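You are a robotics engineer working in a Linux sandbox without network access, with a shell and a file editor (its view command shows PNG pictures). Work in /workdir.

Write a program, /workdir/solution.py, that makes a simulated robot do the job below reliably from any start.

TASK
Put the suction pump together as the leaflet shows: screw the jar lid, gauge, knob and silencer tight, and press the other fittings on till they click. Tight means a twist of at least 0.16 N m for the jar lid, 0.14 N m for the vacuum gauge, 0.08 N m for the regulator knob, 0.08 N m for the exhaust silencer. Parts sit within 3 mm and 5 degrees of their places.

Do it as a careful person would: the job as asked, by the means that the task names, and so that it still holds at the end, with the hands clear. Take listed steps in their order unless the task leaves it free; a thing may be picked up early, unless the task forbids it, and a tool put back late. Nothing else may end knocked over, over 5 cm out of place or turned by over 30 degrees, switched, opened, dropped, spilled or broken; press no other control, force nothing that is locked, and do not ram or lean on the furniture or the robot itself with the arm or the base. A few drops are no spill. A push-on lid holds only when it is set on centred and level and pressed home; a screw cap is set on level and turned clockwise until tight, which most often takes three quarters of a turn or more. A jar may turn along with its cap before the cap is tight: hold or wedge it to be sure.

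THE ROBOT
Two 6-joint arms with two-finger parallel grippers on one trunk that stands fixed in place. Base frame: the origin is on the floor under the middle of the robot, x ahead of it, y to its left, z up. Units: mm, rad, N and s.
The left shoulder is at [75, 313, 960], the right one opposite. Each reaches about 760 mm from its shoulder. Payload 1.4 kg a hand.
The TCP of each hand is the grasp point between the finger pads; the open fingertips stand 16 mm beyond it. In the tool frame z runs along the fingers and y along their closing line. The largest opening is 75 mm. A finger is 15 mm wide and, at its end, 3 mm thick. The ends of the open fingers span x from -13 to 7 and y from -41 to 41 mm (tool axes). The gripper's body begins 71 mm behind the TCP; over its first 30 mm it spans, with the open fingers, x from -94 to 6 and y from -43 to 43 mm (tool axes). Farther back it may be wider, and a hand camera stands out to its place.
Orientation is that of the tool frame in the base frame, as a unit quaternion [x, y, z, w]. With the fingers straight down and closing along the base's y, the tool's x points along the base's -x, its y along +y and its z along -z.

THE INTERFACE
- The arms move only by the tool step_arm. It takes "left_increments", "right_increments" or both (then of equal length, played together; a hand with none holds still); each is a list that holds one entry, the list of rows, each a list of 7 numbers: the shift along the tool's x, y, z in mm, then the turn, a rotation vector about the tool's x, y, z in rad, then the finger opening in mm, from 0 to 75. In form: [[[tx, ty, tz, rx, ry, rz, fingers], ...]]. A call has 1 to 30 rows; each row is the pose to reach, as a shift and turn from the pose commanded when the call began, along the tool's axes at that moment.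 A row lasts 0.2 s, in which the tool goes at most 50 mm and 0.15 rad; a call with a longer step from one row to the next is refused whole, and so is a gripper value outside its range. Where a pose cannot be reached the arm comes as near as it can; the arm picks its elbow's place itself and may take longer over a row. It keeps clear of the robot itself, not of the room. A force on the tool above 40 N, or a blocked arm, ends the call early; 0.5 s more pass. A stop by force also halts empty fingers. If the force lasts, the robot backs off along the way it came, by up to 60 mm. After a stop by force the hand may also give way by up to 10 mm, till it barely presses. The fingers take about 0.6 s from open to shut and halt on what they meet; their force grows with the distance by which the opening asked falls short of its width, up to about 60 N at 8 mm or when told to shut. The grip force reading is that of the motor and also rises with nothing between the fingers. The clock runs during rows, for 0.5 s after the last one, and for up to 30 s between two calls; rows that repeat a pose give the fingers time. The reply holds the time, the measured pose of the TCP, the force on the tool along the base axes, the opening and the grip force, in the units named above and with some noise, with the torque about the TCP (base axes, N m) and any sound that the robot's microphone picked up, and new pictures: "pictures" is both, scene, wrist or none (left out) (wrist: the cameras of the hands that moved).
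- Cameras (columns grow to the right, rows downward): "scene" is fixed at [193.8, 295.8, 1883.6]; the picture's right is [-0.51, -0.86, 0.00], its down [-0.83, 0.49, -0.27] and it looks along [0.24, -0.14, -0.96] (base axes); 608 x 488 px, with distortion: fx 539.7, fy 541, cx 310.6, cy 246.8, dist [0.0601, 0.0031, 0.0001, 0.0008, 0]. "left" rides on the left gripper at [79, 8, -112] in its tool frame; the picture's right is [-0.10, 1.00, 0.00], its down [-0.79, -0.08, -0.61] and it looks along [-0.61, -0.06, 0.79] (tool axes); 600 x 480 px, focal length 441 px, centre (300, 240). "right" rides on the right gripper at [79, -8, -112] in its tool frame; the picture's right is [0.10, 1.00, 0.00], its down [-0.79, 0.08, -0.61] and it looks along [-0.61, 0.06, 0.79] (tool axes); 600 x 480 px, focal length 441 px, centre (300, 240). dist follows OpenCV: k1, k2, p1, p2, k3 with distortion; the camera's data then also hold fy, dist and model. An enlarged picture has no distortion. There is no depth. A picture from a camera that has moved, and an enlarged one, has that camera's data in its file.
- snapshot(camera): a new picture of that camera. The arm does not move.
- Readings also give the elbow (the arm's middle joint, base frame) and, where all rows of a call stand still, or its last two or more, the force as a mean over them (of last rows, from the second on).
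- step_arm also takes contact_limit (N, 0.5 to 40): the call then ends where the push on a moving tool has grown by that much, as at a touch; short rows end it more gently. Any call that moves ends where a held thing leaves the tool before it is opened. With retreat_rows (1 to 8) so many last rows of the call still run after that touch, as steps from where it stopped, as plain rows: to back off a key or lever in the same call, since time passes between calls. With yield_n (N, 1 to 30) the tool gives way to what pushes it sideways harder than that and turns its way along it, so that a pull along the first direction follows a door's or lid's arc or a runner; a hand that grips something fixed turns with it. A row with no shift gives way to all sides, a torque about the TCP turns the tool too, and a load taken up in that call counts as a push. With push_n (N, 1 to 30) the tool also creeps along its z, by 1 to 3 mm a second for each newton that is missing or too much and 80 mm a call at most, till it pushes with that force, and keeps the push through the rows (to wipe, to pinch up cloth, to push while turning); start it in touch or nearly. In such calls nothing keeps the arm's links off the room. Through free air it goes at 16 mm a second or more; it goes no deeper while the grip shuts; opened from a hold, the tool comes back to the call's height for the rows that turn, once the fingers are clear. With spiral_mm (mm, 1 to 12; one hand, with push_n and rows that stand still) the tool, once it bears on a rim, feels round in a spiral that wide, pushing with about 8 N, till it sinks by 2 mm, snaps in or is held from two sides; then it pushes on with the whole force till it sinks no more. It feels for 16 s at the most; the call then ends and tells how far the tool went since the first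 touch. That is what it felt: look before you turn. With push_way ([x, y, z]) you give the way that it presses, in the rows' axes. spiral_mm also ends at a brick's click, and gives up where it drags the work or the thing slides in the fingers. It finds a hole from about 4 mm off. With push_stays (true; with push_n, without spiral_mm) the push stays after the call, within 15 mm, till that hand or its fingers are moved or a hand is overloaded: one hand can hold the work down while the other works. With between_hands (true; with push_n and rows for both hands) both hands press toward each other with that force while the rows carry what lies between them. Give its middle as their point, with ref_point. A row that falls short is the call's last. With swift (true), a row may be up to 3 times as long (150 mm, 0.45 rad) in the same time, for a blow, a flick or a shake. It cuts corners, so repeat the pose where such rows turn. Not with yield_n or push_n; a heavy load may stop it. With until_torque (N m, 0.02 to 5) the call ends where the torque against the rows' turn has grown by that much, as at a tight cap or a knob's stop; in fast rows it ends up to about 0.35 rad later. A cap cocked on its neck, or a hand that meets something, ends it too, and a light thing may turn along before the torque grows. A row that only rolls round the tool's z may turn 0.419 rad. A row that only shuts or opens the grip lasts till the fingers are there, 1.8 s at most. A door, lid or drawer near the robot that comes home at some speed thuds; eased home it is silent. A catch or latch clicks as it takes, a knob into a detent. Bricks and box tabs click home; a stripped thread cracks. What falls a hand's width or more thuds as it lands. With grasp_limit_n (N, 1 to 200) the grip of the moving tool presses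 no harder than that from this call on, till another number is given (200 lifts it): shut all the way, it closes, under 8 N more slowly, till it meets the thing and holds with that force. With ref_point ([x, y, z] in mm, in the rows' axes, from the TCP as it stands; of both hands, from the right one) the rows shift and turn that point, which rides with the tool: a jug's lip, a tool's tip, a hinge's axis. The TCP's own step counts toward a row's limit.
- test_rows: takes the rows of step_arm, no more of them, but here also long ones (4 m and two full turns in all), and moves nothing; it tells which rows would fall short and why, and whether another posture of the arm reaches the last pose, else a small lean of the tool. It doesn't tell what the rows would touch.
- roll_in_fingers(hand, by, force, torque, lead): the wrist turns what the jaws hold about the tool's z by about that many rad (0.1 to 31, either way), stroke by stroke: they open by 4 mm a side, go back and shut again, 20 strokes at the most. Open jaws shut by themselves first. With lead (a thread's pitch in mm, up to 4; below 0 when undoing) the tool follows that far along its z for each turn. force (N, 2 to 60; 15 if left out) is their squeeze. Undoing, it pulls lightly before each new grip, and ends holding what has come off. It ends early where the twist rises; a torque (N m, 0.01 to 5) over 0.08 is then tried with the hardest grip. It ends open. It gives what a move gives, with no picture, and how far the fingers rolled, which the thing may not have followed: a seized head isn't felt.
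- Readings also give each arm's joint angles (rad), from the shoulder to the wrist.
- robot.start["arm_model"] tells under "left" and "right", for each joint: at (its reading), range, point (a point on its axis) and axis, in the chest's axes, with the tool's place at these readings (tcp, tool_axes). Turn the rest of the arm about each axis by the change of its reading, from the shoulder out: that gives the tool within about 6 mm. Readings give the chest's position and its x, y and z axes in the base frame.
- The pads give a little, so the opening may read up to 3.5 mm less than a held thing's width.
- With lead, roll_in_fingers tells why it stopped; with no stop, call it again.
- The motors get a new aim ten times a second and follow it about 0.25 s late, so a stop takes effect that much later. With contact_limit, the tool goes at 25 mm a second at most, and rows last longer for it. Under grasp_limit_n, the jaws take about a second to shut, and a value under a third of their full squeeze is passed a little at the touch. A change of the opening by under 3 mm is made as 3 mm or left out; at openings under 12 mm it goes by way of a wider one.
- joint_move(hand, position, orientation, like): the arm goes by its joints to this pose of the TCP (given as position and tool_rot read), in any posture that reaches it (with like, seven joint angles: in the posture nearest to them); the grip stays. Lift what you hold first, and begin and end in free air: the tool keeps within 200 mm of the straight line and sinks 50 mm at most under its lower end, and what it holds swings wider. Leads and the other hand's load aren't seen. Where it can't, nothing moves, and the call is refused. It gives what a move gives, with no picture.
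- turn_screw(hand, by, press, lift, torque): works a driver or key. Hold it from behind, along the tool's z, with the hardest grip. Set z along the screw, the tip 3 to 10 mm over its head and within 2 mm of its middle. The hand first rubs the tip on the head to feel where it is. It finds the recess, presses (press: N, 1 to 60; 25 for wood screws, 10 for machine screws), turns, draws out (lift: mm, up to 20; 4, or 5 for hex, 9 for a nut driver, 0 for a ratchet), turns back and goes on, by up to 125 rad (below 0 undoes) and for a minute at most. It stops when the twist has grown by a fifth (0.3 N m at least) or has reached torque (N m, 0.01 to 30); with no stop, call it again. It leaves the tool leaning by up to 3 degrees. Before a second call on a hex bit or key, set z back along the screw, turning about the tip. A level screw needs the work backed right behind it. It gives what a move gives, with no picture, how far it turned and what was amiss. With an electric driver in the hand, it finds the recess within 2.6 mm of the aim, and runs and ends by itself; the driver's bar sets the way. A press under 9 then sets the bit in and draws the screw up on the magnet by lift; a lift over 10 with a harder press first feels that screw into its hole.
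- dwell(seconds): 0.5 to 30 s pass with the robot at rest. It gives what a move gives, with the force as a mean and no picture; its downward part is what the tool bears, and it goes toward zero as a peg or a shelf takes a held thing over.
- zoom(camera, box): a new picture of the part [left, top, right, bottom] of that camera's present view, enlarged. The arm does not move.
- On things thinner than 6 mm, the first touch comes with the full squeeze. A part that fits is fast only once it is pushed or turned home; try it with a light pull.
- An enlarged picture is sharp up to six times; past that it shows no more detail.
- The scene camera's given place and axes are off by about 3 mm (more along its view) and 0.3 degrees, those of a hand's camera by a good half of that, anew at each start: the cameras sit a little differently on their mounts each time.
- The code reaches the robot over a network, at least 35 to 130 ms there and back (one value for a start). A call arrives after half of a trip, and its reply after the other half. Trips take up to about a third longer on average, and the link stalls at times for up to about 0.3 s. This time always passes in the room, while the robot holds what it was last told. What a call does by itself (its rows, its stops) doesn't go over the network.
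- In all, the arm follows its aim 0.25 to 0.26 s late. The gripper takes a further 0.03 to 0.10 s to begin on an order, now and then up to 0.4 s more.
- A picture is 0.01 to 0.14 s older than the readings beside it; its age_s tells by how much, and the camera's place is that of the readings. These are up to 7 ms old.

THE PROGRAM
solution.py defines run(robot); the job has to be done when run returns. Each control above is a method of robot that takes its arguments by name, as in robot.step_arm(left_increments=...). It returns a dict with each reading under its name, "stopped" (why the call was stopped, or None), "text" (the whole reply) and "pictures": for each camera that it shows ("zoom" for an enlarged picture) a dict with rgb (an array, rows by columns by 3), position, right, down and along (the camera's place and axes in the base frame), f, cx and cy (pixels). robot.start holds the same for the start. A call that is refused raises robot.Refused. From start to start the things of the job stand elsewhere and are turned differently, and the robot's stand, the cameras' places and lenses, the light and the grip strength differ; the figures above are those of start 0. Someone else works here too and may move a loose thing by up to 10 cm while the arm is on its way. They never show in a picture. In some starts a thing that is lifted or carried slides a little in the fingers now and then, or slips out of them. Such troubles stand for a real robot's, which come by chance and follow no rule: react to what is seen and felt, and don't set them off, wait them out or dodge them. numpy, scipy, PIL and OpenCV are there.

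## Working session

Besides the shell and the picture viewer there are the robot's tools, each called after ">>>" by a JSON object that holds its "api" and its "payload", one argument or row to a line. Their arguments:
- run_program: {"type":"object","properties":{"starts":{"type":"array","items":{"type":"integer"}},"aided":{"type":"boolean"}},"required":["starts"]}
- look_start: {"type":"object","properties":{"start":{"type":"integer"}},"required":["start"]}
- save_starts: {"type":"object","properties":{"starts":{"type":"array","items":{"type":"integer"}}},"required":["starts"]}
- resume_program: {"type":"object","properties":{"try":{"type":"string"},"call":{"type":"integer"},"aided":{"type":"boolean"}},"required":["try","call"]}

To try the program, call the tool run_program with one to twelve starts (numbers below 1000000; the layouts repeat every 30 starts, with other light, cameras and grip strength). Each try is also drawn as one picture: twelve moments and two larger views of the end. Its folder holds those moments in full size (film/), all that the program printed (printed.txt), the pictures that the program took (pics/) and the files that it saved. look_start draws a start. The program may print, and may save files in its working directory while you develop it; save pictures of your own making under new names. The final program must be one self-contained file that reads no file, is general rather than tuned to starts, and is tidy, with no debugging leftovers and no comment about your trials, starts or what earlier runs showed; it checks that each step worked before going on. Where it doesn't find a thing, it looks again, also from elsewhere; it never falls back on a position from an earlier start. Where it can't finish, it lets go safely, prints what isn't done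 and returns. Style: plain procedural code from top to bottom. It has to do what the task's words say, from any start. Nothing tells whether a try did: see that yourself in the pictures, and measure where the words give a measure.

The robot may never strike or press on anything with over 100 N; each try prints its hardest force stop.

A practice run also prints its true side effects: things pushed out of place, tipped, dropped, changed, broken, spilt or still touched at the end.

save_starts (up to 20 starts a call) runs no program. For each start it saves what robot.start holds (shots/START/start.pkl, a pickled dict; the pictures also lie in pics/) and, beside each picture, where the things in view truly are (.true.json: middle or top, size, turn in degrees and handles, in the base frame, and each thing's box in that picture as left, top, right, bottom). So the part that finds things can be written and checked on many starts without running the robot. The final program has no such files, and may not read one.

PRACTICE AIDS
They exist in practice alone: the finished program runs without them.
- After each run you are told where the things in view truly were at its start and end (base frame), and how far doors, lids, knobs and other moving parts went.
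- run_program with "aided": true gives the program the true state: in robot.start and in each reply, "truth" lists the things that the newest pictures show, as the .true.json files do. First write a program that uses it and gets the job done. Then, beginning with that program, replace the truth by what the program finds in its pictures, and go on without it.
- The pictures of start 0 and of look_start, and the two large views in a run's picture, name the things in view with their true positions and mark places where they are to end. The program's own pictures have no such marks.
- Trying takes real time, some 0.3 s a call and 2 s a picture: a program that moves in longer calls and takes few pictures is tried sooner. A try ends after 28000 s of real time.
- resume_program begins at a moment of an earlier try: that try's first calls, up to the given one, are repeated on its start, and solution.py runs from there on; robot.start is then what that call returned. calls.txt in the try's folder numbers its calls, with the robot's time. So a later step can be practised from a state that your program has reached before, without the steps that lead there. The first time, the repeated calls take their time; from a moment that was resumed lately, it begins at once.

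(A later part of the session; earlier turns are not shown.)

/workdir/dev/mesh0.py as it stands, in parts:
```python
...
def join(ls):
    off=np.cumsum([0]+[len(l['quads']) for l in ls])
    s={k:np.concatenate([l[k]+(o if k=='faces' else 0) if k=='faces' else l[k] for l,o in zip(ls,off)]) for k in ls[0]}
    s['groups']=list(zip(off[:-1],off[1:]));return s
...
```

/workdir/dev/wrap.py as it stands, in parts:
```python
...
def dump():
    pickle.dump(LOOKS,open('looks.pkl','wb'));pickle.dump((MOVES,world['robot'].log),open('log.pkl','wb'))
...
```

```bash
cd /workdir; cat src/a_geom.py src/b2_colours.py; sed -n 1,78p src/b_shapes.py; sed -n 98,220p src/b_shapes.py
```

```text
"""Assembles the suction pump with two arms, guided by models fitted to the pictures.

Poses are 4 x 4 matrices in the base frame; lengths are in mm and angles in rad.
"""
from itertools import combinations

import cv2
import numpy as np
from scipy.ndimage import gaussian_filter
from scipy.optimize import minimize
from scipy.spatial.transform import Rotation

# ---------------------------------------------------------------- poses and arm kinematics

HANDS = ("left", "right")
SIDE = {"left": 1, "right": -1}
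OTHER = {"left": "right", "right": "left"}
JOINT_LOW = np.array([-2.583, -1.536, 0.035, -1.536, 0.035, -2.059])
JOINT_HIGH = np.array([3.019, 2.059, 3.054, 1.536, 3.107, 2.059])
WRIST_TO_TCP = np.array([44.0, 0.0, 166.3])
PAD = np.array([-1.5, 0, 8])
FLANGE = np.array([[0.0, 0, 1], [0, 1, 0], [-1, 0, 0]])
DOWN = np.diag([-1.0, 1, -1])
UP = np.array([0.0, 0, 1])


def rot_axis(k, angle):
    """The turn about the k-th axis, for one angle or an array of them."""
    i, j = (k + 1) % 3, (k + 2) % 3
    R = np.zeros(np.shape(angle) + (3, 3))
    R[..., k, k] = 1
    R[..., i, i] = R[..., j, j] = np.cos(angle)
    R[..., j, i] = np.sin(angle)
    R[..., i, j] = -R[..., j, i]
    return R


def rot_x(angle):
    return rot_axis(0, angle)


def rot_y(angle):
    return rot_axis(1, angle)


def rot_z(angle):
    return rot_axis(2, angle)


def rot_about(vector):
    return cv2.Rodrigues(np.array(vector, float))[0]


def rot_vector(R):
    return Rotation.from_matrix(R).as_rotvec()


def swing(a, b):
    """The shortest turn from one direction to another."""
    return rot_about(unit(np.cross(a, b)) * np.arctan2(length(np.cross(a, b)), a @ b))


def pose(R=None, p=(0, 0, 0)):
    R = np.eye(3) if R is None else R
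    T = np.zeros(np.broadcast_shapes(R.shape[:-2], np.shape(p)[:-1]) + (4, 4))
    T[..., :3, :3], T[..., :3, 3], T[..., 3, 3] = R, p, 1
    return T


def inverse(T):
    return np.linalg.inv(T)


def apply(T, points):
    """Points carried by one pose, or by each of a stack of poses."""
    if T.ndim > 2:
        return points @ np.swapaxes(T[..., :3, :3], -1, -2) + T[..., None, :3, 3]
    return np.asarray(points, float) @ T[:3, :3].T + T[:3, 3]


def shifted(T, shift):
    return pose(T[..., :3, :3], T[..., :3, 3] + shift)


def nudged(T, step):
    """T shifted by step[:3] and turned about its own origin by step[3:], in base axes."""
    return pose(rot_about(step[3:]) @ T[:3, :3], T[:3, 3] + step[:3])


def difference(A, B):
    """The step that nudges B to A."""
    return np.r_[A[:3, 3] - B[:3, 3], rot_vector(A[:3, :3] @ B[:3, :3].T)]


def unit(v):
    v = np.asarray(v, float)
    return v / (np.linalg.norm(v, axis=-1, keepdims=True) + 1e-12)


def length(v):
    return float(np.linalg.norm(v))


def heading(T):
    return np.arctan2(T[1, 0], T[0, 0])


def tilt(T):
    return np.arccos(np.clip(T[2, 2], -1, 1))


def wrapped(a, period=2 * np.pi):
    return (a + period / 2) % period - period / 2


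def shoulder(hand):
    return np.array([60.0, 300.0 * SIDE[hand], 960.0])


def chain(hand, q):
    """The tool's pose, and a point on and the direction of each joint's axis."""
    s = SIDE[hand]
    R1 = rot_z(-s * q[..., 0])
    R2 = R1 @ rot_y(q[..., 1])
    R3 = R2 @ rot_y(q[..., 2] - np.pi / 2)
    R4 = R3 @ rot_y(q[..., 3])
    R5 = R4 @ rot_z(s * (q[..., 4] - np.pi / 2))
    R6 = R5 @ rot_x(-s * q[..., 5]) @ FLANGE
    links = [0 * R1[..., 0], 20 * R1[..., 0], 264 * R2[..., 2], R3 @ (245, 0, 60), 74 * R4[..., 0], 0 * R1[..., 0]]
    points = shoulder(hand) + np.cumsum(np.stack(links, -2), -2)
    axes = np.stack([-s * R1[..., 2], R1[..., 1], R1[..., 1], R1[..., 1], s * R4[..., 2], -s * R5[..., 0]], -2)
    return pose(R6, points[..., 5, :] + R6 @ WRIST_TO_TCP), points, axes


def forward(hand, q):
    return chain(hand, q)[0]


def jacobian(hand, q, point=(0, 0, 0)):
    """How each joint shifts a point of the tool, and turns the tool."""
    T, hinges, axes = chain(hand, q)
    return np.swapaxes(np.concatenate([np.cross(axes, apply(T, np.array([point])) - hinges), axes], -1), -1, -2)


def joints_for(hand, T):
    """Joint angles for one tool pose or a stack of them; NaN where the arm is too short."""
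    s = SIDE[hand]
    R = T[..., :3, :3]
    w = T[..., :3, 3] - R @ WRIST_TO_TCP - shoulder(hand)
    bearing = np.arctan2(w[..., 1], w[..., 0])
    M = R @ FLANGE.T
    c, n = np.cos(bearing)[..., None], np.sin(bearing)[..., None]
    ahead, across = c * M[..., 0, :] + n * M[..., 1, :], c * M[..., 1, :] - n * M[..., 0, :]
    pitch = np.arctan2(-M[..., 2, 0], ahead[..., 0])
    r = np.hypot(w[..., 0], w[..., 1]) - 20 - 74 * np.cos(pitch)
    z = w[..., 2] + 74 * np.sin(pitch)
    upper, fore = 264, np.hypot(245, 60)
    cosine = (r * r + z * z - upper ** 2 - fore ** 2) / (2 * upper * fore)
    bend = np.arccos(np.where(np.abs(cosine) < 1, cosine, np.nan))
    q2 = np.arctan2(r, z) - np.arctan2(fore * np.sin(bend), upper + fore * np.cos(bend))
    q3 = bend + np.arctan2(60, 245)
    q5 = np.pi / 2 + s * np.arcsin(np.clip(across[..., 0], -1, 1))
    q6 = s * np.arctan2(across[..., 2], across[..., 1])
    return np.stack([-s * bearing, q2, q3, pitch - q2 - q3 + np.pi / 2, q5, q6], -1)


# For each colour class, in logarithms: red over green, blue over green and brightness, then the spreads of these.
COLOURS = np.array([
    (-0.005, 0.000, 4.45, 0.008, 0.007, 0.28),  # bare
    (-0.310, 0.040, 4.15, 0.050, 0.012, 0.30),  # teal
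    (0.030, -0.052, 4.50, 0.015, 0.014, 0.35),  # cream
    (-0.020, 0.030, 3.45, 0.025, 0.025, 0.30),  # dark
    (-0.390, 0.420, 3.85, 0.125, 0.075, 0.40),  # blue
    (0.240, -0.750, 4.05, 0.040, 0.170, 0.40),  # brass
    (0.023, 0.006, 4.65, 0.010, 0.008, 0.38),  # white
    (-0.055, 0.050, 4.00, 0.025, 0.011, 0.28),  # grey
    (-0.070, 0.058, 4.38, 0.035, 0.011, 0.17),  # glass
    (0.920, -0.080, 3.90, 0.160, 0.040, 0.30),  # red
    (0.570, -0.510, 4.10, 0.080, 0.080, 0.28),  # orange
    (0.170, -0.850, 4.13, 0.050, 0.220, 0.40),  # yellow
    (-0.570, -0.360, 3.80, 0.110, 0.075, 0.36),  # green
    (0.130, 0.400, 4.05, 0.065, 0.060, 0.28),  # purple
    (-0.180, 0.110, 4.42, 0.030, 0.018, 0.32),  # sky
    (0.300, -0.700, 4.00, 0.060, 0.170, 0.35),  # bronze
    (-0.020, 0.020, 4.30, 0.050, 0.030, 0.50),  # steel
    (-0.010, 0.010, 3.40, 0.025, 0.020, 0.27),  # black
    (-0.120, 0.025, 3.65, 0.080, 0.022, 0.35),  # case
    (-0.050, 0.046, 3.55, 0.060, 0.016, 0.35),  # slate
])

# ---------------------------------------------------------------- shapes of the things

TABLE_Z = 740.0
(BARE, TEAL, CREAM, DARK, BLUE, BRASS, WHITE, GREY, GLASS, RED, ORANGE, YELLOW, GREEN, PURPLE, SKY, BRONZE, STEEL,
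 BLACK, CASE, SLATE) = range(20)


def loft(rings, colours):
    """A skin of quads over successive rings of points, with one colour or one for each band."""
    rings = np.array(rings, float)
    count, n = rings.shape[:2]
    beside = np.roll(rings, -1, 1)
    quads = np.stack([rings[:-1], beside[:-1], beside[1:], rings[1:]], 2).reshape(-1, 4, 3)
    normals = unit(np.cross(quads[:, 2] - quads[:, 0], quads[:, 3] - quads[:, 1]))
    colour = np.repeat(np.broadcast_to(colours, count - 1), n)
    index = np.arange(len(quads)).reshape(count - 1, n)
    faces = np.vstack([np.c_[index[1:].ravel(), index[:-1].ravel()], np.c_[np.roll(index, 1, 1).ravel(), index.ravel()]])
    sharp = ((normals[faces[:, 0]] * normals[faces[:, 1]]).sum(1) < 0.88) | (colour[faces[:, 0]] != colour[faces[:, 1]])
    return {"quads": quads, "normals": normals, "colour": colour, "faces": faces, "sharp": sharp,
            "a": np.vstack([rings[1:-1].reshape(-1, 3), rings[:-1].reshape(-1, 3)]),
            "b": np.vstack([beside[1:-1].reshape(-1, 3), rings[1:].reshape(-1, 3)])}


def circle(radius, n):
    t = np.arange(n) * 2 * np.pi / n
    return (1 + (np.pi / n) ** 2 / 3) * radius * np.c_[np.cos(t), np.sin(t), np.zeros(n)]


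def lathe(profile, colours, at=(0, 0, 0), turn=None):
    """A round body from (radius, height) pairs, listed upward along its outside."""
    n = 32 if max(r for r, _ in profile) > 11 else 20
    return loft([apply(pose(turn, at), circle(r, n) + (0, 0, z)) for r, z in profile], colours)


def slab(half_x, half_y, corner, profile, colours, at=(0, 0, 0), turn=None):
    """A box with rounded corners from (inset, height) pairs; an inset of None closes a face."""
    n = 6 if corner else 1
    t = (np.arange(4)[:, None] * np.pi / 2 + np.linspace(0, np.pi / 2, n)).ravel()
    signs = np.repeat([[1, 1], [-1, 1], [-1, -1], [1, -1]], n, 0)
    rings = []
    for inset, z in profile:
        xy = np.zeros((4 * n, 2))
        if inset is not None:
            r = max(corner - inset, 0) if corner else 0
            xy = signs * (half_x - inset - r, half_y - inset - r) + r * np.c_[np.cos(t), np.sin(t)]
        rings.append(apply(pose(turn, at), np.c_[xy, np.full(4 * n, z)]))
    return loft(rings, colours)


def socket(outer, mouth, bore, height, colour, at):
    return lathe([(bore, 0), (outer, 0), (outer, height), (mouth, height), (bore, height - mouth + bore - 0.1),
                  (bore, 0), (outer, 0)], colour, at)


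def peg(radius, height, colour, at):
    return lathe([(0, 0), (radius, 0), (radius, height - 1.8), (radius - 1.3, height), (0, height)], colour, at)


def drum(radius, low, high, x=0, y=0):
    """An upright cylinder for clearance tests: middle, half sizes and corner radius."""
    return (x, y, (low + high) / 2, radius, radius, (high - low) / 2, radius)


def block(half_x, half_y, low, high, x=0, y=0, corner=0):
    return (x, y, (low + high) / 2, half_x, half_y, (high - low) / 2, corner)


def shape(lofts, bulk):
    """The lofts are what cameras see of a thing, the bulk is what hands keep clear of."""
    starts = np.cumsum([0] + [len(piece["quads"]) for piece in lofts])
    whole = {key: np.concatenate([piece[key] for piece in lofts]) for key in lofts[0]}
    whole["faces"] = np.concatenate([piece["faces"] + start for piece, start in zip(lofts, starts)])
    corners = np.unique(whole["quads"].reshape(-1, 3).round(2), axis=0)
    middle = (corners.min(0) + corners.max(0)) / 2
    whole.update(groups=list(zip(starts[:-1], starts[1:])), bulk=np.array(bulk, float), corners=corners, middle=middle,
                 radius=np.linalg.norm(corners - middle, axis=1).max())
    return whole


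def tray_shape(sockets, pegs):
    lofts = [slab(130, 150, 12.8, [(None, 0), (0.2, 0), (0, 11.7), (3.7, 11.7), (4, 6), (4.5, 5), (5.5, 4.3), (7, 4), (None, 4)],
                  TEAL)]
    lofts += [socket(r, r - 2.4, r - 2.8, h, TEAL, (x, y, 4)) for x, y, r, h in sockets]
    lofts += [peg(r, h, TEAL, (x, y, 4)) for x, y, r, h in pegs]
    bulk = [block(130, 150, -20, 4, corner=12)] + [drum(r, 0, 4 + h, x, y) for x, y, r, h in sockets + pegs]
    bulk += [block(2, 150, 0, 12, s * 128, 0) for s in (-1, 1)] + [block(130, 2, 0, 12, 0, s * 148) for s in (-1, 1)]
    return shape(lofts, bulk)


def pipe_shape(bend=9.5, tube=5.9):
    stations = [(0, -41.5, 20)]
    for side, angles in ((-1, np.linspace(0, np.pi / 2, 6)), (1, np.linspace(np.pi / 2, np.pi, 6))):
        stations += [(a, side * (41.5 - bend) - bend * np.cos(a), 47.2 - tube - bend + bend * np.sin(a)) for a in angles]
    stations.append((np.pi, 41.5, 20))
    lofts = [loft([apply(pose(rot_y(a), (x, 0, z)), circle(tube, 16)) for a, x, z in stations], SKY)]
    for x, r, bore, colour in ((-41.5, 7.7, 4.2, BLUE), (41.5, 9, 5.7, WHITE)):
        lofts.append(lathe([(0, 14), (bore, 14), (bore, 2.5), (r - 1, 0), (r, 0), (r, 17), (tube + 0.3, 20), (0, 20)],
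                           colour, (x, 0, 0)))
    return shape(lofts, [block(45, 6, 36, 48, corner=6), drum(7.7, 0, 19, -41.5), drum(9.2, 0, 19, 41.5),
                         drum(6, 0, 41, -41.5), drum(6, 0, 41, 41.5)])


def handle_shape():
    lofts = [slab(50.9, 8.8, 3, [(None, 51), (3, 51), (0.9, 51.9), (0, 54), (0, 62), (0.9, 64.1), (3, 65), (None, 65)], SLATE)]
    lofts += [lathe([(0, 0), (4.3, 0), (5.4, 1.8), (5.4, 15.7), (7.9, 15.7), (7.9, 51)], SLATE, (x, 0, 0)) for x in (-42, 42)]
    bulk = [block(51, 9, 51, 65, corner=3)] + [drum(r, low, 55, x) for x in (-42, 42) for r, low in ((5.5, 0), (8, 15))]
    return shape(lofts, bulk)


SHAPES = {
    "pump": pump_shape(),
    "jar tray": tray_shape([(85, 90, 16, 20), (85, -5, 8, 4)], [(0, -5, 19, 10), (0, -5, 12, 18), (60.3, -95, 3.2, 12)]),
    "fittings tray": tray_shape([(-87, 100, 9.5, 15.5), (-3, 100, 9.5, 15.5), (85, 100, 7.3, 39.5), (-85, 5, 10.4, 14)],
                                [(-70.3, -100, 3.2, 14), (12.9, -100, 4.3, 14)]),
    "leaflet": shape([slab(210, 2, 0, [(None, 0), (0, 0), (0, 318), (None, 318)], WHITE, (0, -94, 2), rot_x(-0.61))],
                     [block(210, 97 - 0.35 * z, z, z + 53, 0, 0.35 * z) for z in range(0, 265, 53)]),
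    "jar": shape([slab(28, 28, 0, [(None, 0), (0, 0), (0, 84), (None, 84)], GLASS),
                  lathe([(20.5, 84), (24, 84), (24, 99.3), (22, 99.3), (20.5, 98), (20.5, 84)], GLASS)],
                 [block(28, 28, 0, 84), drum(24, 70, 100)]),
    "cage": shape([lathe([(0, 0), (11, 0), (12, 1.5), (12, 30), (17, 30), (19.5, 33), (19.5, 36), (24, 36), (24, 38), (12, 38),
                          (11.9, 48), (10.5, 48), (9, 45), (9, 3), (0, 3)], WHITE)],
                  [drum(12, 0, 48), drum(19.5, 30, 38), drum(24, 36, 38)]),
    "ball": shape([lathe([(7.9 * np.sin(a), 8 - 7.9 * np.cos(a)) for a in np.linspace(0, np.pi, 13)], RED)], [drum(8, 1, 15)]),
    "gasket": shape([lathe([(14, 0), (23.8, 0), (23.8, 5), (14, 5), (14, 0), (23.8, 0)], ORANGE)], [drum(24, 0, 5)]),
    "lid": shape([lathe([(0, 22), (24.5, 22), (24.5, 2.5), (27, 0), (29, 0), (29, 24), (27.4, 26.3), (0, 26.3)], BLUE),
                  peg(4, 13.3, WHITE, (0, 0, 26.3)), peg(4, 13.3, WHITE, (0, -20.3, 26.3))],
                 [drum(29, 0, 26), drum(4, 20, 40), drum(4, 20, 40, 0, -20)]),
    "silencer": shape([lathe([(0, 11), (5.2, 11), (5.2, 2.5), (8, 0), (10.5, 0), (10.5, 11.7), (11, 11.7), (12.5, 13.5), (12.5, 36),
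                              (9.6, 40), (0, 40)], [STEEL] * 5 + [BRONZE] * 5)], [drum(10.5, 0, 20), drum(12.5, 13, 40)]),
    "knob": shape([lathe([(0, 11), (4.2, 11), (4.2, 2.5), (7, 0), (9.7, 0), (9.7, 12), (12, 12), (14, 14), (14, 25.2), (12, 28),
                          (0, 28)], GREEN)], [drum(10, 0, 20), drum(14, 12, 28)]),
    "gauge": shape([lathe([(0, 11), (6.3, 11), (6.3, 2.5), (9, 0), (11.4, 0), (11.4, 12), (19, 12), (21.8, 14.5), (21.8, 28.6),
                           (20.7, 30), (19.6, 30), (0, 30)], [BRASS] * 5 + [CASE] * 5 + [WHITE])],
                   [drum(11.4, 0, 20), drum(22, 13, 30)]),
    "elbow": shape([lathe([(0, 14), (4.2, 14), (4.2, 2.5), (6.3, 0), (7, 0), (7, 23.5), (5.3, 26), (0, 26)], YELLOW),
                    lathe([(4.5, 4), (4.5, 12), (3, 20), (0, 20)], YELLOW, (0, 0, 19.7), rot_x(np.pi / 2))],
                   [drum(7, 0, 26), block(4.5, 10, 14.5, 23.5, 0, -10)]),
    "filter": shape([lathe([(0, 0), (4.7, 0), (5.9, 1.8), (5.9, 12), (22, 16.5), (22, 19.5), (22, 23.7), (22, 26.5), (7, 32),
                            (5.4, 32), (5.4, 44), (4.2, 46), (0, 46)], [WHITE] * 5 + [GREEN] + [WHITE] * 6)],
                    [drum(5.9, 0, 46), drum(14, 14, 29.5), drum(22, 16.5, 26.5)]),
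    "holster": shape([lathe([(0, 0), (10.5, 0), (11.9, 1.5), (11.9, 85), (10.4, 85), (8.6, 82.5), (8.6, 4), (0, 4)],
                            [GREY] * 6 + [BLACK])], [drum(12, 0, 85)]),
    "pipe": pipe_shape(),
    "wand": shape([lathe([(0, 0), (2.5, 0), (3.3, 2), (3.3, 62), (7.4, 72), (7.4, 120), (3.9, 124), (2.8, 138), (0, 138)], PURPLE)],
                  [drum(3.5, 0, 138), drum(7.5, 67, 122)]),
    "handle": handle_shape(),
}
TRAYS = ("jar tray", "fittings tray")
LANDMARKS = ("pump",) + TRAYS
PARTS = ("jar", "cage", "ball", "gasket", "lid", "silencer", "knob", "gauge", "elbow", "filter", "holster", "pipe", "wand",
         "handle")


def kind(colours, fold, proof, leans=()):
    """A thing's telling colours, its symmetry about its axis (0 if round), how much outline proves it, and how it may lie."""
    rests = [np.eye(3)] + [rot_about(np.radians((*lean, 0))) for lean in leans]
    return {"colours": np.atleast_1d(colours), "period": 2 * np.pi / fold if fold else 0, "rests": rests, "proof": proof}


KINDS = {
    "pump": kind(CREAM, 1, 0.4),
    "jar tray": kind(TEAL, 2, 0.2),
    "fittings tray": kind(TEAL, 2, 0.2),
    "jar": kind(GLASS, 4, 0.3, ((90, 0),)),
    "cage": kind(WHITE, 0, 0.36, ((71, 0), (138, 0), (180, 0))),
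    "ball": kind(RED, 0, 0.25),
    "gasket": kind(ORANGE, 0, 0.25),
    "lid": kind(BLUE, 1, 0.3, ((90, 0), (-152, 0), (0, 152), (0, -152))),
    "silencer": kind(BRONZE, 0, 0.25, ((90, 0), (180, 0))),
    "knob": kind(GREEN, 0, 0.3, ((73, 0), (90, 0), (180, 0))),
    "gauge": kind((WHITE, BRASS), 0, 0.28, ((54, 0), (90, 0), (180, 0))),
    "elbow": kind(YELLOW, 1, 0.3, ((18, 88), (18, -88), (180, 0))),
    "filter": kind(WHITE, 0, 0.27, ((45, 0), (132, 0))),
    "holster": kind(GREY, 0, 0.36, ((90, 0),)),
    "pipe": kind(SKY, 1, 0.32, ((96, 0), (-96, 0))),
    "wand": kind(PURPLE, 0, 0.3, ((90, 0),)),
    "handle": kind(SLATE, 2, 0.32, ((88, 0), (180, 0))),
}

# Sections of a finger from root to tip: place along the tool's z, front and back along its x, inner and outer face.
FINGER = ((-61, 7.4, -100, 3, 24), (-49, 7.4, -100, 3, 21.5), (-39, 7.4, -68, 2.5, 16.6), (-17.3, 7.9, -35, 0.7, 6.85),
          (11.7, 6.7, -9, -0.1, 1.95), (14.0, 6.7, -4.5, -0.1, 0.9))
CAMERA_MOUNT = {hand: pose(rot_z(SIDE[hand] * 0.0975) @ rot_y(-0.6585) @ rot_z(np.pi / 2), (78, SIDE[hand] * 7.6, -112))
                for hand in HANDS}


def hand_shape(opening):
    lofts = [slab(52, 80, 0, [(None, -88), (0, -88), (0, -71), (None, -71)], BLACK, (-44, 0, 0))]
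    for s in (-1, 1):
        rings = []
        for z, front, back, inner, outer in FINGER:
            low, high = sorted((s * (opening / 2 + inner), s * (opening / 2 + outer)))
            rings.append([(front, high, z), (back, high, z), (back, low, z), (front, low, z)])
        lofts.append(loft([[np.mean(rings[0], 0)] * 4] + rings + [[np.mean(rings[-1], 0)] * 4], BLACK))
        lofts.append(slab(26, 32, 0, [(None, -72), (0, -72), (0, -62), (None, -62)], BLACK, (-44 + s * 25, s * (opening / 2 - 6), 0)))
    return shape(lofts, [])
```

```bash
cd /workdir; cat src/c2_fallen.py; awk 'length>120' src/*.py | wc -l;  awk 'length>130' src/*.py | wc -l; python -m pyflakes --version; python -m black --version
```

```text
# ---------------------------------------------------------------- searching for what has fallen


def strangeness(view, name):
    """The view, with the depth of known things and with where each colour of a lost part shows instead of theirs."""
    features = colour_features(cv2.GaussianBlur(view["image"], (0, 0), 1.2))
    rows, columns = features.shape[:2]
    uv = np.stack(np.meshgrid(np.arange(1.5, columns, 4), np.arange(1.5, rows, 4)), -1)
    rays = np.c_[(uv.reshape(-1, 2) - view["c"]) / view["f"], np.ones(uv[..., 0].size)]
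    depth, known = (np.kron(layer.reshape(uv.shape[:2]), np.ones((4, 4), int))[:rows, :columns]
                    for layer in cast(solids_in(view), rays)[:2])
    usual = np.max([likeness(features, colour, 0.008) * cv2.dilate(np.uint8(known == colour), np.ones((5, 5)))
                    for colour in np.unique(known)], 0)
    printed = (known == WHITE) & (unclaimed(view, set(world["things"]) - {"leaflet"}) == 0)
    layers = {}
    for colour in set(SHAPES[name]["colour"]):
        own = likeness(features, colour, 0.008)
        layers[colour] = (own / (own + usual + 0.2) - 0.42) * (view["clear"] & ~printed)
    return {**view, "strange": layers, "depth": depth.astype(np.float32)}


def showing(view, layer, points):
    """The values of a layer for points in the camera frame; 0 for those behind known things."""
    uv = project(view, points)
    return sample(layer, uv) * (points[..., 2] < sample(view["depth"], uv) + 3)


def open_views(views, point, radius):
    """The nearest views in which a good share of what is round a point is not hidden."""
    around = point + 0.5 * radius * np.vstack([np.eye(3), -np.eye(3)[:2], np.zeros(3)])
    seen = [(view, apply(inverse(camera_pose(view)), around)) for view in views]
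    seen = [(view, length(inside[-1]) / share) for view, inside in seen
            for share in [showing(view, view["clear"], inside).mean()] if share > 0.3]
    return [view for view, _ in sorted(seen, key=lambda item: item[1])[:4]]


def strange_spots(name, views):
    """The points in the room at which the views agree best on a lost part's colours."""
    radius = SHAPES[name]["radius"]
    cells = np.stack(np.meshgrid(np.arange(130, 900, 6), np.arange(-620, 760, 6), TABLE_Z + np.arange(4, 220, 6)), -1)
    inside = work_area(cells[:, :, 0], 130)
    points, total, count = cells[inside].reshape(-1, 3), 0, 0
    for view in views:
        layer = np.max([view["strange"][colour] for colour in KINDS[name]["colours"]], 0)
        vote = showing(view, layer, apply(inverse(camera_pose(view)), points))
        total, count = total + vote, count + (vote != 0)
    votes = np.zeros(cells.shape[:3])
    votes[inside] = ((total - 0.3) / (count + 1)).reshape(-1, cells.shape[2])
    votes = gaussian_filter(np.maximum(votes + 0.1, 0) ** 2, 0.5 + radius / 80)
    points, spots = cells.reshape(-1, 3)[np.argsort(-votes, axis=None)[:20000]], []
    gaps = clearance(np.c_[points, np.zeros(len(points))][:, None], most=200)
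    points = points[(gaps > 0) & (gaps < 2 * radius)]
    while len(points) and len(spots) < 8:
        spots.append(points[0])
        points = points[np.linalg.norm(points - points[0], axis=1) > radius + 10]
    return spots


def skin_of(name, count=120):
    """Points spread evenly over a part's skin and counted from its middle, with their normals and colours."""
    solid = SHAPES[name]
    a, b, c, d = np.swapaxes(solid["quads"], 0, 1)
    areas = np.cumsum(np.linalg.norm(np.cross(c - a, d - b), axis=1))
    faces = np.searchsorted(areas, (np.arange(count) + 0.5) / count * areas[-1])
    u, v = world["random"].uniform(size=(2, count, 1))
    points = (1 - v) * ((1 - u) * a[faces] + u * b[faces]) + v * ((1 - u) * d[faces] + u * c[faces])
    return points - solid["middle"], solid["normals"][faces], solid["colour"][faces]


def resemblance(skin, poses, views):
    """For each pose of a skin, how well its colours show; less if it would sink into things or float over them."""
    points, normals, colours = skin
    total = 0
    for view in views:
        T = inverse(camera_pose(view)) @ poses
        inside = apply(T, points)
        facing = np.maximum(-(unit(inside) * (normals @ np.swapaxes(T[:, :3, :3], 1, 2))).sum(-1), 0)
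        for colour, layer in view["strange"].items():
            total += (showing(view, layer, inside[:, colours == colour]) * facing[:, colours == colour]).sum(1)
    gaps = clearance(carried(poses, np.c_[points, np.zeros(len(points))][::3]), most=20)
    return 4 * total / len(points) / (len(views) + 1) - 0.01 * np.maximum(np.abs(gaps - 3) - 5, 0)


def poses_at(name, spot, views, count=16, brood=30):
    """A few unlike poses in which a part may lie at a spot: the best of many random ones, bred on by ever smaller steps."""
    random, solid, skin = world["random"], SHAPES[name], skin_of(name)
    R = Rotation.from_quat(random.normal(size=(2400, 4))).as_matrix()
    inward = random.choice(skin[0], len(R)) * random.uniform(0.5, 1, (len(R), 1))
    poses = pose(R, spot - (R @ inward[..., None])[..., 0])
    poses = poses[np.argsort(-resemblance(skin, poses, views))[:count]]
    for scale in np.geomspace(1, 0.15, 10):
        steps = scale * random.normal(size=(count, brood, 6)) * np.linspace(0, 1, brood)[:, None]
        R = Rotation.from_rotvec(0.5 * steps[..., 3:].reshape(-1, 3)).as_matrix().reshape(count, brood, 3, 3)
        trials = pose(R @ poses[:, None, :3, :3], poses[:, None, :3, 3] + steps[..., :3] * (4 + solid["radius"] / 5))
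        scores = resemblance(skin, trials.reshape(-1, 4, 4), views).reshape(count, brood)
        poses, scores = trials[np.arange(count), scores.argmax(1)], scores.max(1)
    kept = []
    for k in np.argsort(-scores):
        if scores[k] > 0.03 and all(length(poses[k][:3, 2] - other[:3, 2]) > 0.4 for other in kept):
            kept.append(poses[k])
    return [T @ pose(None, -solid["middle"]) for T in kept[:3]]


def tumbled_fit(name, T, views):
    """Fits a part that may lie anyhow from pose T. Returns its merit, how well it fits, in how many views, and its pose."""
    put(name, T)
    near = open_views(views, middle_of(name), SHAPES[name]["radius"])
    share, count = fit(copies(near), {name: TUMBLED}, WIDE[1:], steady=True)[name]
    T = world["things"].pop(name)["pose"]
    sunk = max(-4 - clearance(part_balls(name, T)), 0)
    share = share * count / (count + 10) - 0.015 * sunk
    return {"merit": share - 0.3 / max(len(near), 1) ** 2, "share": share, "views": len(near), "pose": T}


def find_fallen(name, views):
    """Searches views for a part that may lie anyhow. Notes where it is, or else where a closer look is worth while."""
    poses = [world["things"].pop(name)["pose"]] if find(name, views) else []
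    views, solid = [strangeness(view, name) for view in views], SHAPES[name]
    for spot in strange_spots(name, views):
        poses += poses_at(name, spot, open_views(views, spot, solid["radius"]))
    if not poses:
        return
    best = max((tumbled_fit(name, T, views) for T in poses), key=lambda trial: trial["merit"])
    turns = [rot_z(spin) @ rot_x(flip) for spin in np.arange(0, KINDS[name]["period"] or 1, np.pi / 2) for flip in (0, np.pi)]
    trials = [tumbled_fit(name, best["pose"] @ pose(R, solid["middle"] - R @ solid["middle"]), views) for R in turns]
    best = max([best] + trials, key=lambda trial: trial["merit"])
    if best["views"] > 2 and best["share"] > 0.28:
        put(name, best["pose"])
    elif best["share"] > 0.22:
        world["lost"][name] = apply(best["pose"], solid["middle"])
86
10
python3.13: No module named pyflakes
python3.13: No module named black
```

```bash
cd /workdir; cp -r src /workdir/src_047; awk 'length>120{print FILENAME":"FNR":"length}' src/*.py | sed 's/src\///; s/_[a-z]*.py//' | tr '\n' ' '; cat > dev/rewrap.py <<'E'
"""wrap code lines over 120 columns at the last comma or operator of the outermost open bracket"""
import glob,io,tokenize,ast,sys
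LIM=120
def once(src,skip):
    lines=src.split('\n');stack=[];cands={}
    toks=list(tokenize.generate_tokens(io.StringIO(src).readline));fs=0
    for i,t in enumerate(toks):
        r,c=t.start
        if t.type==tokenize.FSTRING_START: fs+=1
        if t.type==tokenize.FSTRING_END: fs-=1
        if fs: continue
        if t.type==tokenize.OP and t.string in '([{': stack.append(c+1)
        elif t.type==tokenize.OP and t.string in ')]}': stack.pop()
        elif stack and t.string==',' and toks[i+1].start[0]==r and toks[i+1].type!=tokenize.NL and c+1<=LIM: cands.setdefault(r,[]).append((len(stack),1,-(c+1),stack[-1]))
        elif stack and t.string in('for','if','and','or','else','+','&','|') and c-1<=LIM and lines[r-1][:c].strip(): cands.setdefault(r,[]).append((len(stack),0 if t.string=='for' else 2,-c,stack[-1]))
    for r,l in enumerate(lines,1):
        if len(l)>LIM and l not in skip:
            ok=[c for c in sorted(cands.get(r,[])) if c[3]+len(l[-c[2]:].strip())<=LIM and -c[2]>45]
            if not ok: skip.add(l);continue
            _,_,c,ind=ok[0];new=[l[:-c].rstrip(),' '*ind+l[-c:].strip()];print('\n'.join(new));lines[r-1:r]=new
            return '\n'.join(lines)
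for f in sorted(glob.glob('/workdir/src/*.py')):
    s0=s=open(f).read();skip=set()
    while (n:=once(s,skip)): s=n
    assert ast.dump(ast.parse(s))==ast.dump(ast.parse(s0))
    if 'w' in sys.argv: open(f,'w').write(s)
    for l in skip: print('##',f[13:15],l)
E
python dev/rewrap.py
```

```text
b:18:121 b:89:122 b:94:123 b:95:124 b:101:129 b:113:121 b:124:127 b:125:126 b:132:121 b:140:127 b:143:127 b:148:132 b:149:122 b:150:128 b:152:127 b:158:125 b:164:132 b:170:123 b:175:126 b:177:121 b:215:134 c2:86:124 c2:106:124 c2:125:126 c:9:126 c:258:122 c:296:132 c:331:129 c:332:124 c:347:127 c:401:123 c:414:122 c:420:126 c:437:125 c:439:121 c:447:123 c:449:123 c:450:127 c:454:123 c:455:122 c:482:124 d:103:121 d:116:124 d:161:129 d:274:129 d:289:131 d:333:138 e:7:125 e:8:129 e:9:130 e:28:124 e:112:129 e:130:145 e:157:122 f:9:127 f:24:126 f:36:123 f:39:130 f:41:128 f:46:126 f:49:122 f:54:129 f:105:124 f:120:135 f:138:123 f:142:129 f:181:123 f:186:126 f:207:132 f:236:130 f:275:121 f:306:138 f:309:130 f:312:121 f:333:121 f:352:129 f:354:123 g:64:126 g:96:126 g:134:126 g:354:127 g:425:126 g:475:121 h:11:128 h:26:125 h:43:121     faces = np.vstack([np.c_[index[1:].ravel(), index[:-1].ravel()],
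                       np.c_[np.roll(index, 1, 1).ravel(), index.ravel()]])
             slab(86.4, 74, 13, [(None, BASE), (0, BASE), (0, DECK - 4), (3.3, DECK), (None, DECK)], CREAM,
                  (47.5, 0, 0)),
    bulk = [block(135, 75, 0, 21, corner=13), block(86.5, 74, 0, DECK, 47.6, 0, 13),
            block(32.3, 32.3, 0, 55, *POCKET[:2]),
            drum(16, 0, 45, *HOLSTER_SOCKET[:2]), drum(10.7, 90, 116, *FILTER_PORT[:2]),
            drum(4, 90, 114.5, *KNOB_STUD[:2]),
    lofts = [slab(130, 150, 12.8, [(None, 0), (0.2, 0), (0, 11.7), (3.7, 11.7), (4, 6), (4.5, 5), (5.5, 4.3), (7, 4),
                                   (None, 4)],
        stations += [(a, side * (41.5 - bend) - bend * np.cos(a), 47.2 - tube - bend + bend * np.sin(a))
                     for a in angles]
    lofts = [slab(50.9, 8.8, 3, [(None, 51), (3, 51), (0.9, 51.9), (0, 54), (0, 62), (0.9, 64.1), (3, 65), (None, 65)],
                  SLATE)]
    lofts += [lathe([(0, 0), (4.3, 0), (5.4, 1.8), (5.4, 15.7), (7.9, 15.7), (7.9, 51)], SLATE, (x, 0, 0))
              for x in (-42, 42)]
    "jar tray": tray_shape([(85, 90, 16, 20), (85, -5, 8, 4)],
                           [(0, -5, 19, 10), (0, -5, 12, 18), (60.3, -95, 3.2, 12)]),
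    "cage": shape([lathe([(0, 0), (11, 0), (12, 1.5), (12, 30), (17, 30), (19.5, 33), (19.5, 36), (24, 36), (24, 38),
                          (12, 38),
    "ball": shape([lathe([(7.9 * np.sin(a), 8 - 7.9 * np.cos(a)) for a in np.linspace(0, np.pi, 13)], RED)],
                  [drum(8, 1, 15)]),
    "silencer": shape([lathe([(0, 11), (5.2, 11), (5.2, 2.5), (8, 0), (10.5, 0), (10.5, 11.7), (11, 11.7), (12.5, 13.5),
                              (12.5, 36),
                              (9.6, 40), (0, 40)], [STEEL] * 5 + [BRONZE] * 5)],
                      [drum(10.5, 0, 20), drum(12.5, 13, 40)]),
    "knob": shape([lathe([(0, 11), (4.2, 11), (4.2, 2.5), (7, 0), (9.7, 0), (9.7, 12), (12, 12), (14, 14), (14, 25.2),
                          (12, 28),
    "gauge": shape([lathe([(0, 11), (6.3, 11), (6.3, 2.5), (9, 0), (11.4, 0), (11.4, 12), (19, 12), (21.8, 14.5),
                           (21.8, 28.6),
    "filter": shape([lathe([(0, 0), (4.7, 0), (5.9, 1.8), (5.9, 12), (22, 16.5), (22, 19.5), (22, 23.7), (22, 26.5),
                            (7, 32),
    "wand": shape([lathe([(0, 0), (2.5, 0), (3.3, 2), (3.3, 62), (7.4, 72), (7.4, 120), (3.9, 124), (2.8, 138),
                          (0, 138)], PURPLE)],
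PARTS = ("jar", "cage", "ball", "gasket", "lid", "silencer", "knob", "gauge", "elbow", "filter", "holster", "pipe",
         "wand",
    return {"colours": np.atleast_1d(colours), "period": 2 * np.pi / fold if fold else 0, "rests": rests,
            "proof": proof}
        lofts.append(slab(26, 32, 0, [(None, -72), (0, -72), (0, -62), (None, -62)], BLACK,
                          (-44 + s * 25, s * (opening / 2 - 6), 0)))
## b_     """A thing's telling colours, its symmetry about its axis (0 if round), how much outline proves it, and how it may lie."""
    turns = [rot_z(spin) @ rot_x(flip) for spin in np.arange(0, KINDS[name]["period"] or 1, np.pi / 2)
             for flip in (0, np.pi)]
## c2     """Fits a part that may lie anyhow from pose T. Returns its merit, how well it fits, in how many views, and its pose."""
## c2     """A few unlike poses in which a part may lie at a spot: the best of many random ones, bred on by ever smaller steps."""
CALIBRATION_SPREAD = np.array([0.006, 0.015, 0.02, 0.06, 0.04, 0.06] + [0.002] * 6
                              + [1e-6, 0.003, 0.004, 0.012, 0.012, 0.003]
    joints = -(np.cross(points[:, None] - apply(root_error(hand), hinges),
                        pulls[:, None]) * axes).sum(2) * (name != hand)
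    steps = [improved(blocks, stiffness, present, step, (3, 3, 2, 2, 1.6, 1.6, 1, 1))
             for step in steps[np.argsort(-promise)[:120]]]
                    effects = {key: effect for key,
                               effect in sensitivities(view, name, line, calibrate).items() if key in slots}
                    offsets, weights = edge_candidates(view, line,
                                                       int(2.2 * (min(blur, 4) if name in HANDS else blur) + 2))
    support = {name: np.concatenate([[]] + [edge_pulls(block, step, blur).max(1)
                                            for block in blocks if block["name"] == name])
    return within - 0.5 * (~around).sum() * sample(layers[telling_colour(name, T[:3, :3])],
                                                   uv[:, around][:, ::3]).mean(1)
    seen = [(view, inside) for view, inside in seen if inside[2] > 50
            and sample(view["clear"], project(view, inside), False)]
        votes = [sample(layers[id(view)][colour], project(view, apply(inverse(camera_pose(view)), cells)))
                 for view in views]
        spot, around = (cv2.GaussianBlur(np.maximum(votes + 0.25, 0) ** 2, (0, 0), solid["radius"] / k)
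                        for k in (14, 5))
            votes[(np.linalg.norm((cells - peak)[..., :2], axis=2) < solid["radius"] + 10)
                  | (votes < votes.max() / 8)] = 0
            trials = [resting_pose(name, rot_z(yaw) @ R, peak - rot_z(yaw) @ (core - R @ solid["middle"]))
                      for yaw in yaws]
            scores = np.array([sum((coverage(view, layers[id(view)], name, T, shifts) for view in near),
                                   np.zeros(len(shifts)))
            found += [(best[k], shifted(trials[k], shifts[scores[k].argmax()]))
                      for k in tops[np.argsort(-best[tops])[:2]]]
    return [T for score, T in sorted(found, key=lambda item: -item[0])
            if score > 0.25 * max(score for score, _ in found)]
## c_     return max(KINDS[name]["colours"], key=lambda colour: (solid["normals"][solid["colour"] == colour] @ R[2]).max() > 0.3)
## c_     """Searches the views for a loose part that stands or lies flat, and notes where it is. Returns whether it was found."""
    gaps = np.minimum((np.minimum(balls[..., 2] - TABLE_Z, world["wall"] - balls[..., 1]) - balls[..., 3]).min(-1),
                      most)
    squares = (balls[..., :3] ** 2).sum(-1)[..., None] + (others[:, :3] ** 2).sum(-1) - 2 * balls[...,
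                                                                                                  :3] @ others[:, :3].T
        q += levers.T @ np.linalg.solve(levers @ levers.T + 4e4 * np.eye(3),
                                        reply[hand + "_position"] - forward(hand, q)[:3, 3])
        needed = [np.minimum(margin, gap - 2 + margin / 140 * np.linalg.norm(places - end, axis=1))
                  for end, gap, margin in ends]
        aim = np.clip(start + (goal - start) * random.uniform() + (0.1 + count / 700) * aside, JOINT_LOW + 0.12,
                      JOINT_HIGH - 0.12)
    world.update(robot=robot, things={}, fitted=[], lost={}, doubted={}, change=None, heard="", wall=630,
                 random=np.random.default_rng(0))
        (260, 120, 1000, -30, 0, 0), (330, 200, 1060, -15, 20, 0), (240, 150, 1000, -10, 0, 0),
        (370, 120, 1010, 30, 0, -10),
        (470, 130, 980, 20, 10, -10), (500, 430, 1010, 70, 10, -10), (340, 370, 1040, 110, -10, -10),
        (450, 450, 1010, 0, 15, 0))
SEARCH_ORDER = ("ball", "gasket", "lid", "knob", "wand", "silencer", "elbow", "pipe", "jar", "holster", "cage", "gauge",
                "filter",
    layers = [np.where(likeness(colour_features(view["image"]), TEAL, 0.02) > 0.5, 1, -1) * view["clear"]
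              for view in views]
    yaw, lean, side, distance = world["random"].uniform((-2, -0.5, -0.6, distances[0]), (2, 0.9, 0.6, distances[1]),
                                                        (1500, 4)).T
    fit(views, {**dict.fromkeys(LANDMARKS, STANDING), **dict.fromkeys(found, RESTING)}, (6, 3, 1.6, 1, 1),
        calibrate=True)
## e_         return 0.3 * np.linalg.norm(q - arms[hand]["q"], axis=1) - np.linalg.norm((q[:, None] - earlier) * (1, 1, 1, 2, 1.5, 0.5), axis=2).min(1)
LEANS = np.radians((-150, -130, -110, -90, -70, -50, -33, -22, -11, 0, 10, 20, 30, 40, 48, 55, 63, 75, 90, 110, 130,
                    150, 180))
    return {"way": way, "on": on, "at": np.array(at, float), "entry": entry, "rest": rest, "holds": holds,
            "squeeze": squeeze,
                [hold((0, 0, 48), 24, slack=12), spare((0, 0, 10), 24), spare((0, 0, 22), 24), spare((0, 0, 36), 48)],
                20),
    "lid": job("screw", "jar", (0, 0, 89.6), 17.5, 4,
               [hold((0, 0, 15), 58), hold((0, 0, 22), 58, cost=1), spare((0, 0, 6), 58)]),
                    [hold((0, 0, 30), 25), hold((0, 0, 21), 25, cost=0.5), hold((0, 0, 37), 25, cost=1.5),
                     spare((0, 0, 4), 22),
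                 [hold((0, 0, 22), 43.6), hold((0, 0, 27), 43.6, cost=1.5), spare((0, 0, 2), 22.8),
                  spare((0, 0, 17), 43.6)]),
                  hold((0, -6.5, 19), 27, ACROSS, 1), spare((0, 0, 2), 14),
                  spare((0, 0, 13), 26, ACROSS, 1, rolled=True),
                   [hold((0, 0, 72), 23.6), hold((0, 0, 82), 23.6, cost=0.5), spare((0, 0, 14), 23.6),
                    spare((0, 0, 36), 23.6)]),
        costs[usable] = np.where((clearance(grown, without, 2) > -1.5 - leeway) & (beside > 2)
                                 & (trunk_gap(behind) > 3), cost, np.inf)
    return 0.67 / (np.linalg.norm((effects[..., 3:, :] * effects[..., 2:3, :] / 1000 / STIFFNESS).sum(-1), axis=-1)
                   + 1e-9)
        costs[k][suits] += pose_costs(hand, tools, place["width"], [name], leeway) + lifting_costs(hand, tools, 50,
                                                                                                   leeway)
            gaps = np.min([gap_to(carried(np.array([shifted(T, way), swung]), skin), tray, pose_of(tray), 35)
                           for tray in TRAYS], 0)
    costs = [fitting_costs(hand, name, tools, opening)
             + np.nan_to_num(np.abs(joints_at(hand, tools) - true_joints(hand))).max(-1)
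    T = np.array([resting_pose(name, rot_z(world["random"].uniform(0, 2 * np.pi)) @ R, place)
                  for place in places[free]])
    T = pose(Rotation.from_quat(random.normal(size=(6000, 4))).as_matrix(),
             random.uniform((300, -120, 880), (520, 120, 1150), (6000, 3)))
    room = np.min([joint_room(each, joints_at(each, backed(tools[each], distance))) for each in HANDS
                   for distance in (0, 45)], 0)
        gaps = [min(clearance(own), trunk_gap(own), gap_between(own[:10], other))
                for own, other in (balls, balls[::-1])]
            for k, *index in cheapest(np.where(picks == picks.min(-1, keepdims=True), picks, np.inf),
                                      40 if CHANGES[way] else 6):
                if plan_change(way, HANDS[k], name, grasps_of(name)[index], JOBS[name]["holds"][index[0]]["width"],
                               seats):
## f_     """The other hand's grasp (None to set the part down) and the part's pose for one way of changing grasps, or None."""
## f_     """Whether every part can be fitted in its turn, even with the pump a little farther off and the elbow on the far side."""
## f_     """For each tool pose at a part's seat, what it costs if the camera is below the seat, straight over it or behind a thing."""
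## f_     """What it costs to have the tool at each pose and to back out of it; infinite where it can't, even with some leeway."""
                options.append((((effects @ step - miss) ** 2).sum() + ((effects * LANDING)[:, joints] ** 2).sum() / 2,
                                step))
## g_     """Takes the tool round a part's seat, through angles counted clockwise from pose T. Returns whether torque stopped it."""
## g_ # The growth of torque (N m) that means tight, and the squeeze times width (N mm) that makes the pads slip at about twice that.
## g_     """Fits views to the pump and the trays, finding anew any that isn't where it was. Returns whether the pump shows well."""
## g_     """Looks for a thing round the place where it was last and then all over the table, each time also round a likely spot."""
## g_     """Brings a held part to its seat, puts it in and lets it go. One that has clicked or dropped in counts as put on."""
    goal = viewpoint(hand, mouth, (180, 280), lambda q,
                     sight: sight[:, 2] + 0.01 * np.linalg.norm(q - arms[hand]["q"], axis=1))
    return share > 0.25 and (JOBS[name]["way"] == "screw" or clicked()
                             or (length(miss[:3]) < 3 and length(miss[3:]) < 0.06))
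## h_     """Looks at a part that has been put on, from several sides if one won't do. Returns whether it sits as it should."""
```

```bash
cd /workdir && wc -l src/* && cat dev/mk.sh && cat dev/ed.py && cat dev/rewrap.py | head -80
```

```text
   165 src/a_geom.py
    24 src/b2_colours.py
   216 src/b_shapes.py
   131 src/c2_fallen.py
   496 src/c_vision.py
   340 src/d_motion.py
   161 src/e_survey.py
   363 src/f_plan.py
   522 src/g_hands.py
   136 src/h_main.py
  2554 total
# mk.sh dev|final|inline [extra code]
cd /workdir
parts() { (cd src; cat a_*.py b_*.py b2_*.py c_*.py c2_*.py d_*.py e_*.py f_*.py g_*.py h_*.py); }
if [ "$1" = final ]; then parts > solution.py
elif [ "$1" = inline ]; then (parts; grep -v '^for _f in' dev/h.py; cat dev/wrap.py; printf "$2\n") > solution.py
else printf "exec(open('/workdir/dev/h.py').read());exec(open('/workdir/dev/wrap.py').read())\n$2\n" > solution.py; fi
"""tiny edit helper: with F('d') as f: f.sub(a,b); f.fn('name',text)"""
import glob,re
class F:
    def __init__(s,k): s.p=glob.glob(f'/workdir/src/{k}_*.py')[0] if '/' not in k else k;s.s=open(s.p).read()
    def __enter__(s): return s
    def __exit__(s,t,*a):
        if t is None: open(s.p,'w').write(s.s)
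    def sub(s,a,b,n=1):
        assert s.s.count(a)==n,(s.s.count(a),a);s.s=s.s.replace(a,b)
    def fn(s,name,text):
        m=re.search(r'^def %s\(.*?(?=\n\n\n|\n*\Z)'%name,s.s,re.S|re.M);assert m,name
        s.s=s.s[:m.start()]+text.strip('\n')+s.s[m.end():] if text else s.s[:m.start()]+s.s[m.end():].lstrip('\n')
"""wrap code lines over 120 columns at the last comma or operator of the outermost open bracket"""
import glob,io,tokenize,ast,sys
LIM=120
def once(src,skip):
    lines=src.split('\n');stack=[];cands={}
    toks=list(tokenize.generate_tokens(io.StringIO(src).readline));fs=0
    for i,t in enumerate(toks):
        r,c=t.start
        if t.type==tokenize.FSTRING_START: fs+=1
        if t.type==tokenize.FSTRING_END: fs-=1
        if fs: continue
        if t.type==tokenize.OP and t.string in '([{': stack.append(c+1)
        elif t.type==tokenize.OP and t.string in ')]}': stack.pop()
        elif stack and t.string==',' and toks[i+1].start[0]==r and toks[i+1].type!=tokenize.NL and c+1<=LIM: cands.setdefault(r,[]).append((len(stack),1,-(c+1),stack[-1]))
        elif stack and t.string in('for','if','and','or','else','+','&','|') and c-1<=LIM and lines[r-1][:c].strip(): cands.setdefault(r,[]).append((len(stack),0 if t.string=='for' else 2,-c,stack[-1]))
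    for r,l in enumerate(lines,1):
        if len(l)>LIM and l not in skip:
            ok=[c for c in sorted(cands.get(r,[])) if c[3]+len(l[-c[2]:].strip())<=LIM and -c[2]>45]
            if not ok: skip.add(l);continue
            _,_,c,ind=ok[0];new=[l[:-c].rstrip(),' '*ind+l[-c:].strip()];print('\n'.join(new));lines[r-1:r]=new
            return '\n'.join(lines)
for f in sorted(glob.glob('/workdir/src/*.py')):
    s0=s=open(f).read();skip=set()
    while (n:=once(s,skip)): s=n
    assert ast.dump(ast.parse(s))==ast.dump(ast.parse(s0))
    if 'w' in sys.argv: open(f,'w').write(s)
    for l in skip: print('##',f[13:15],l)
```

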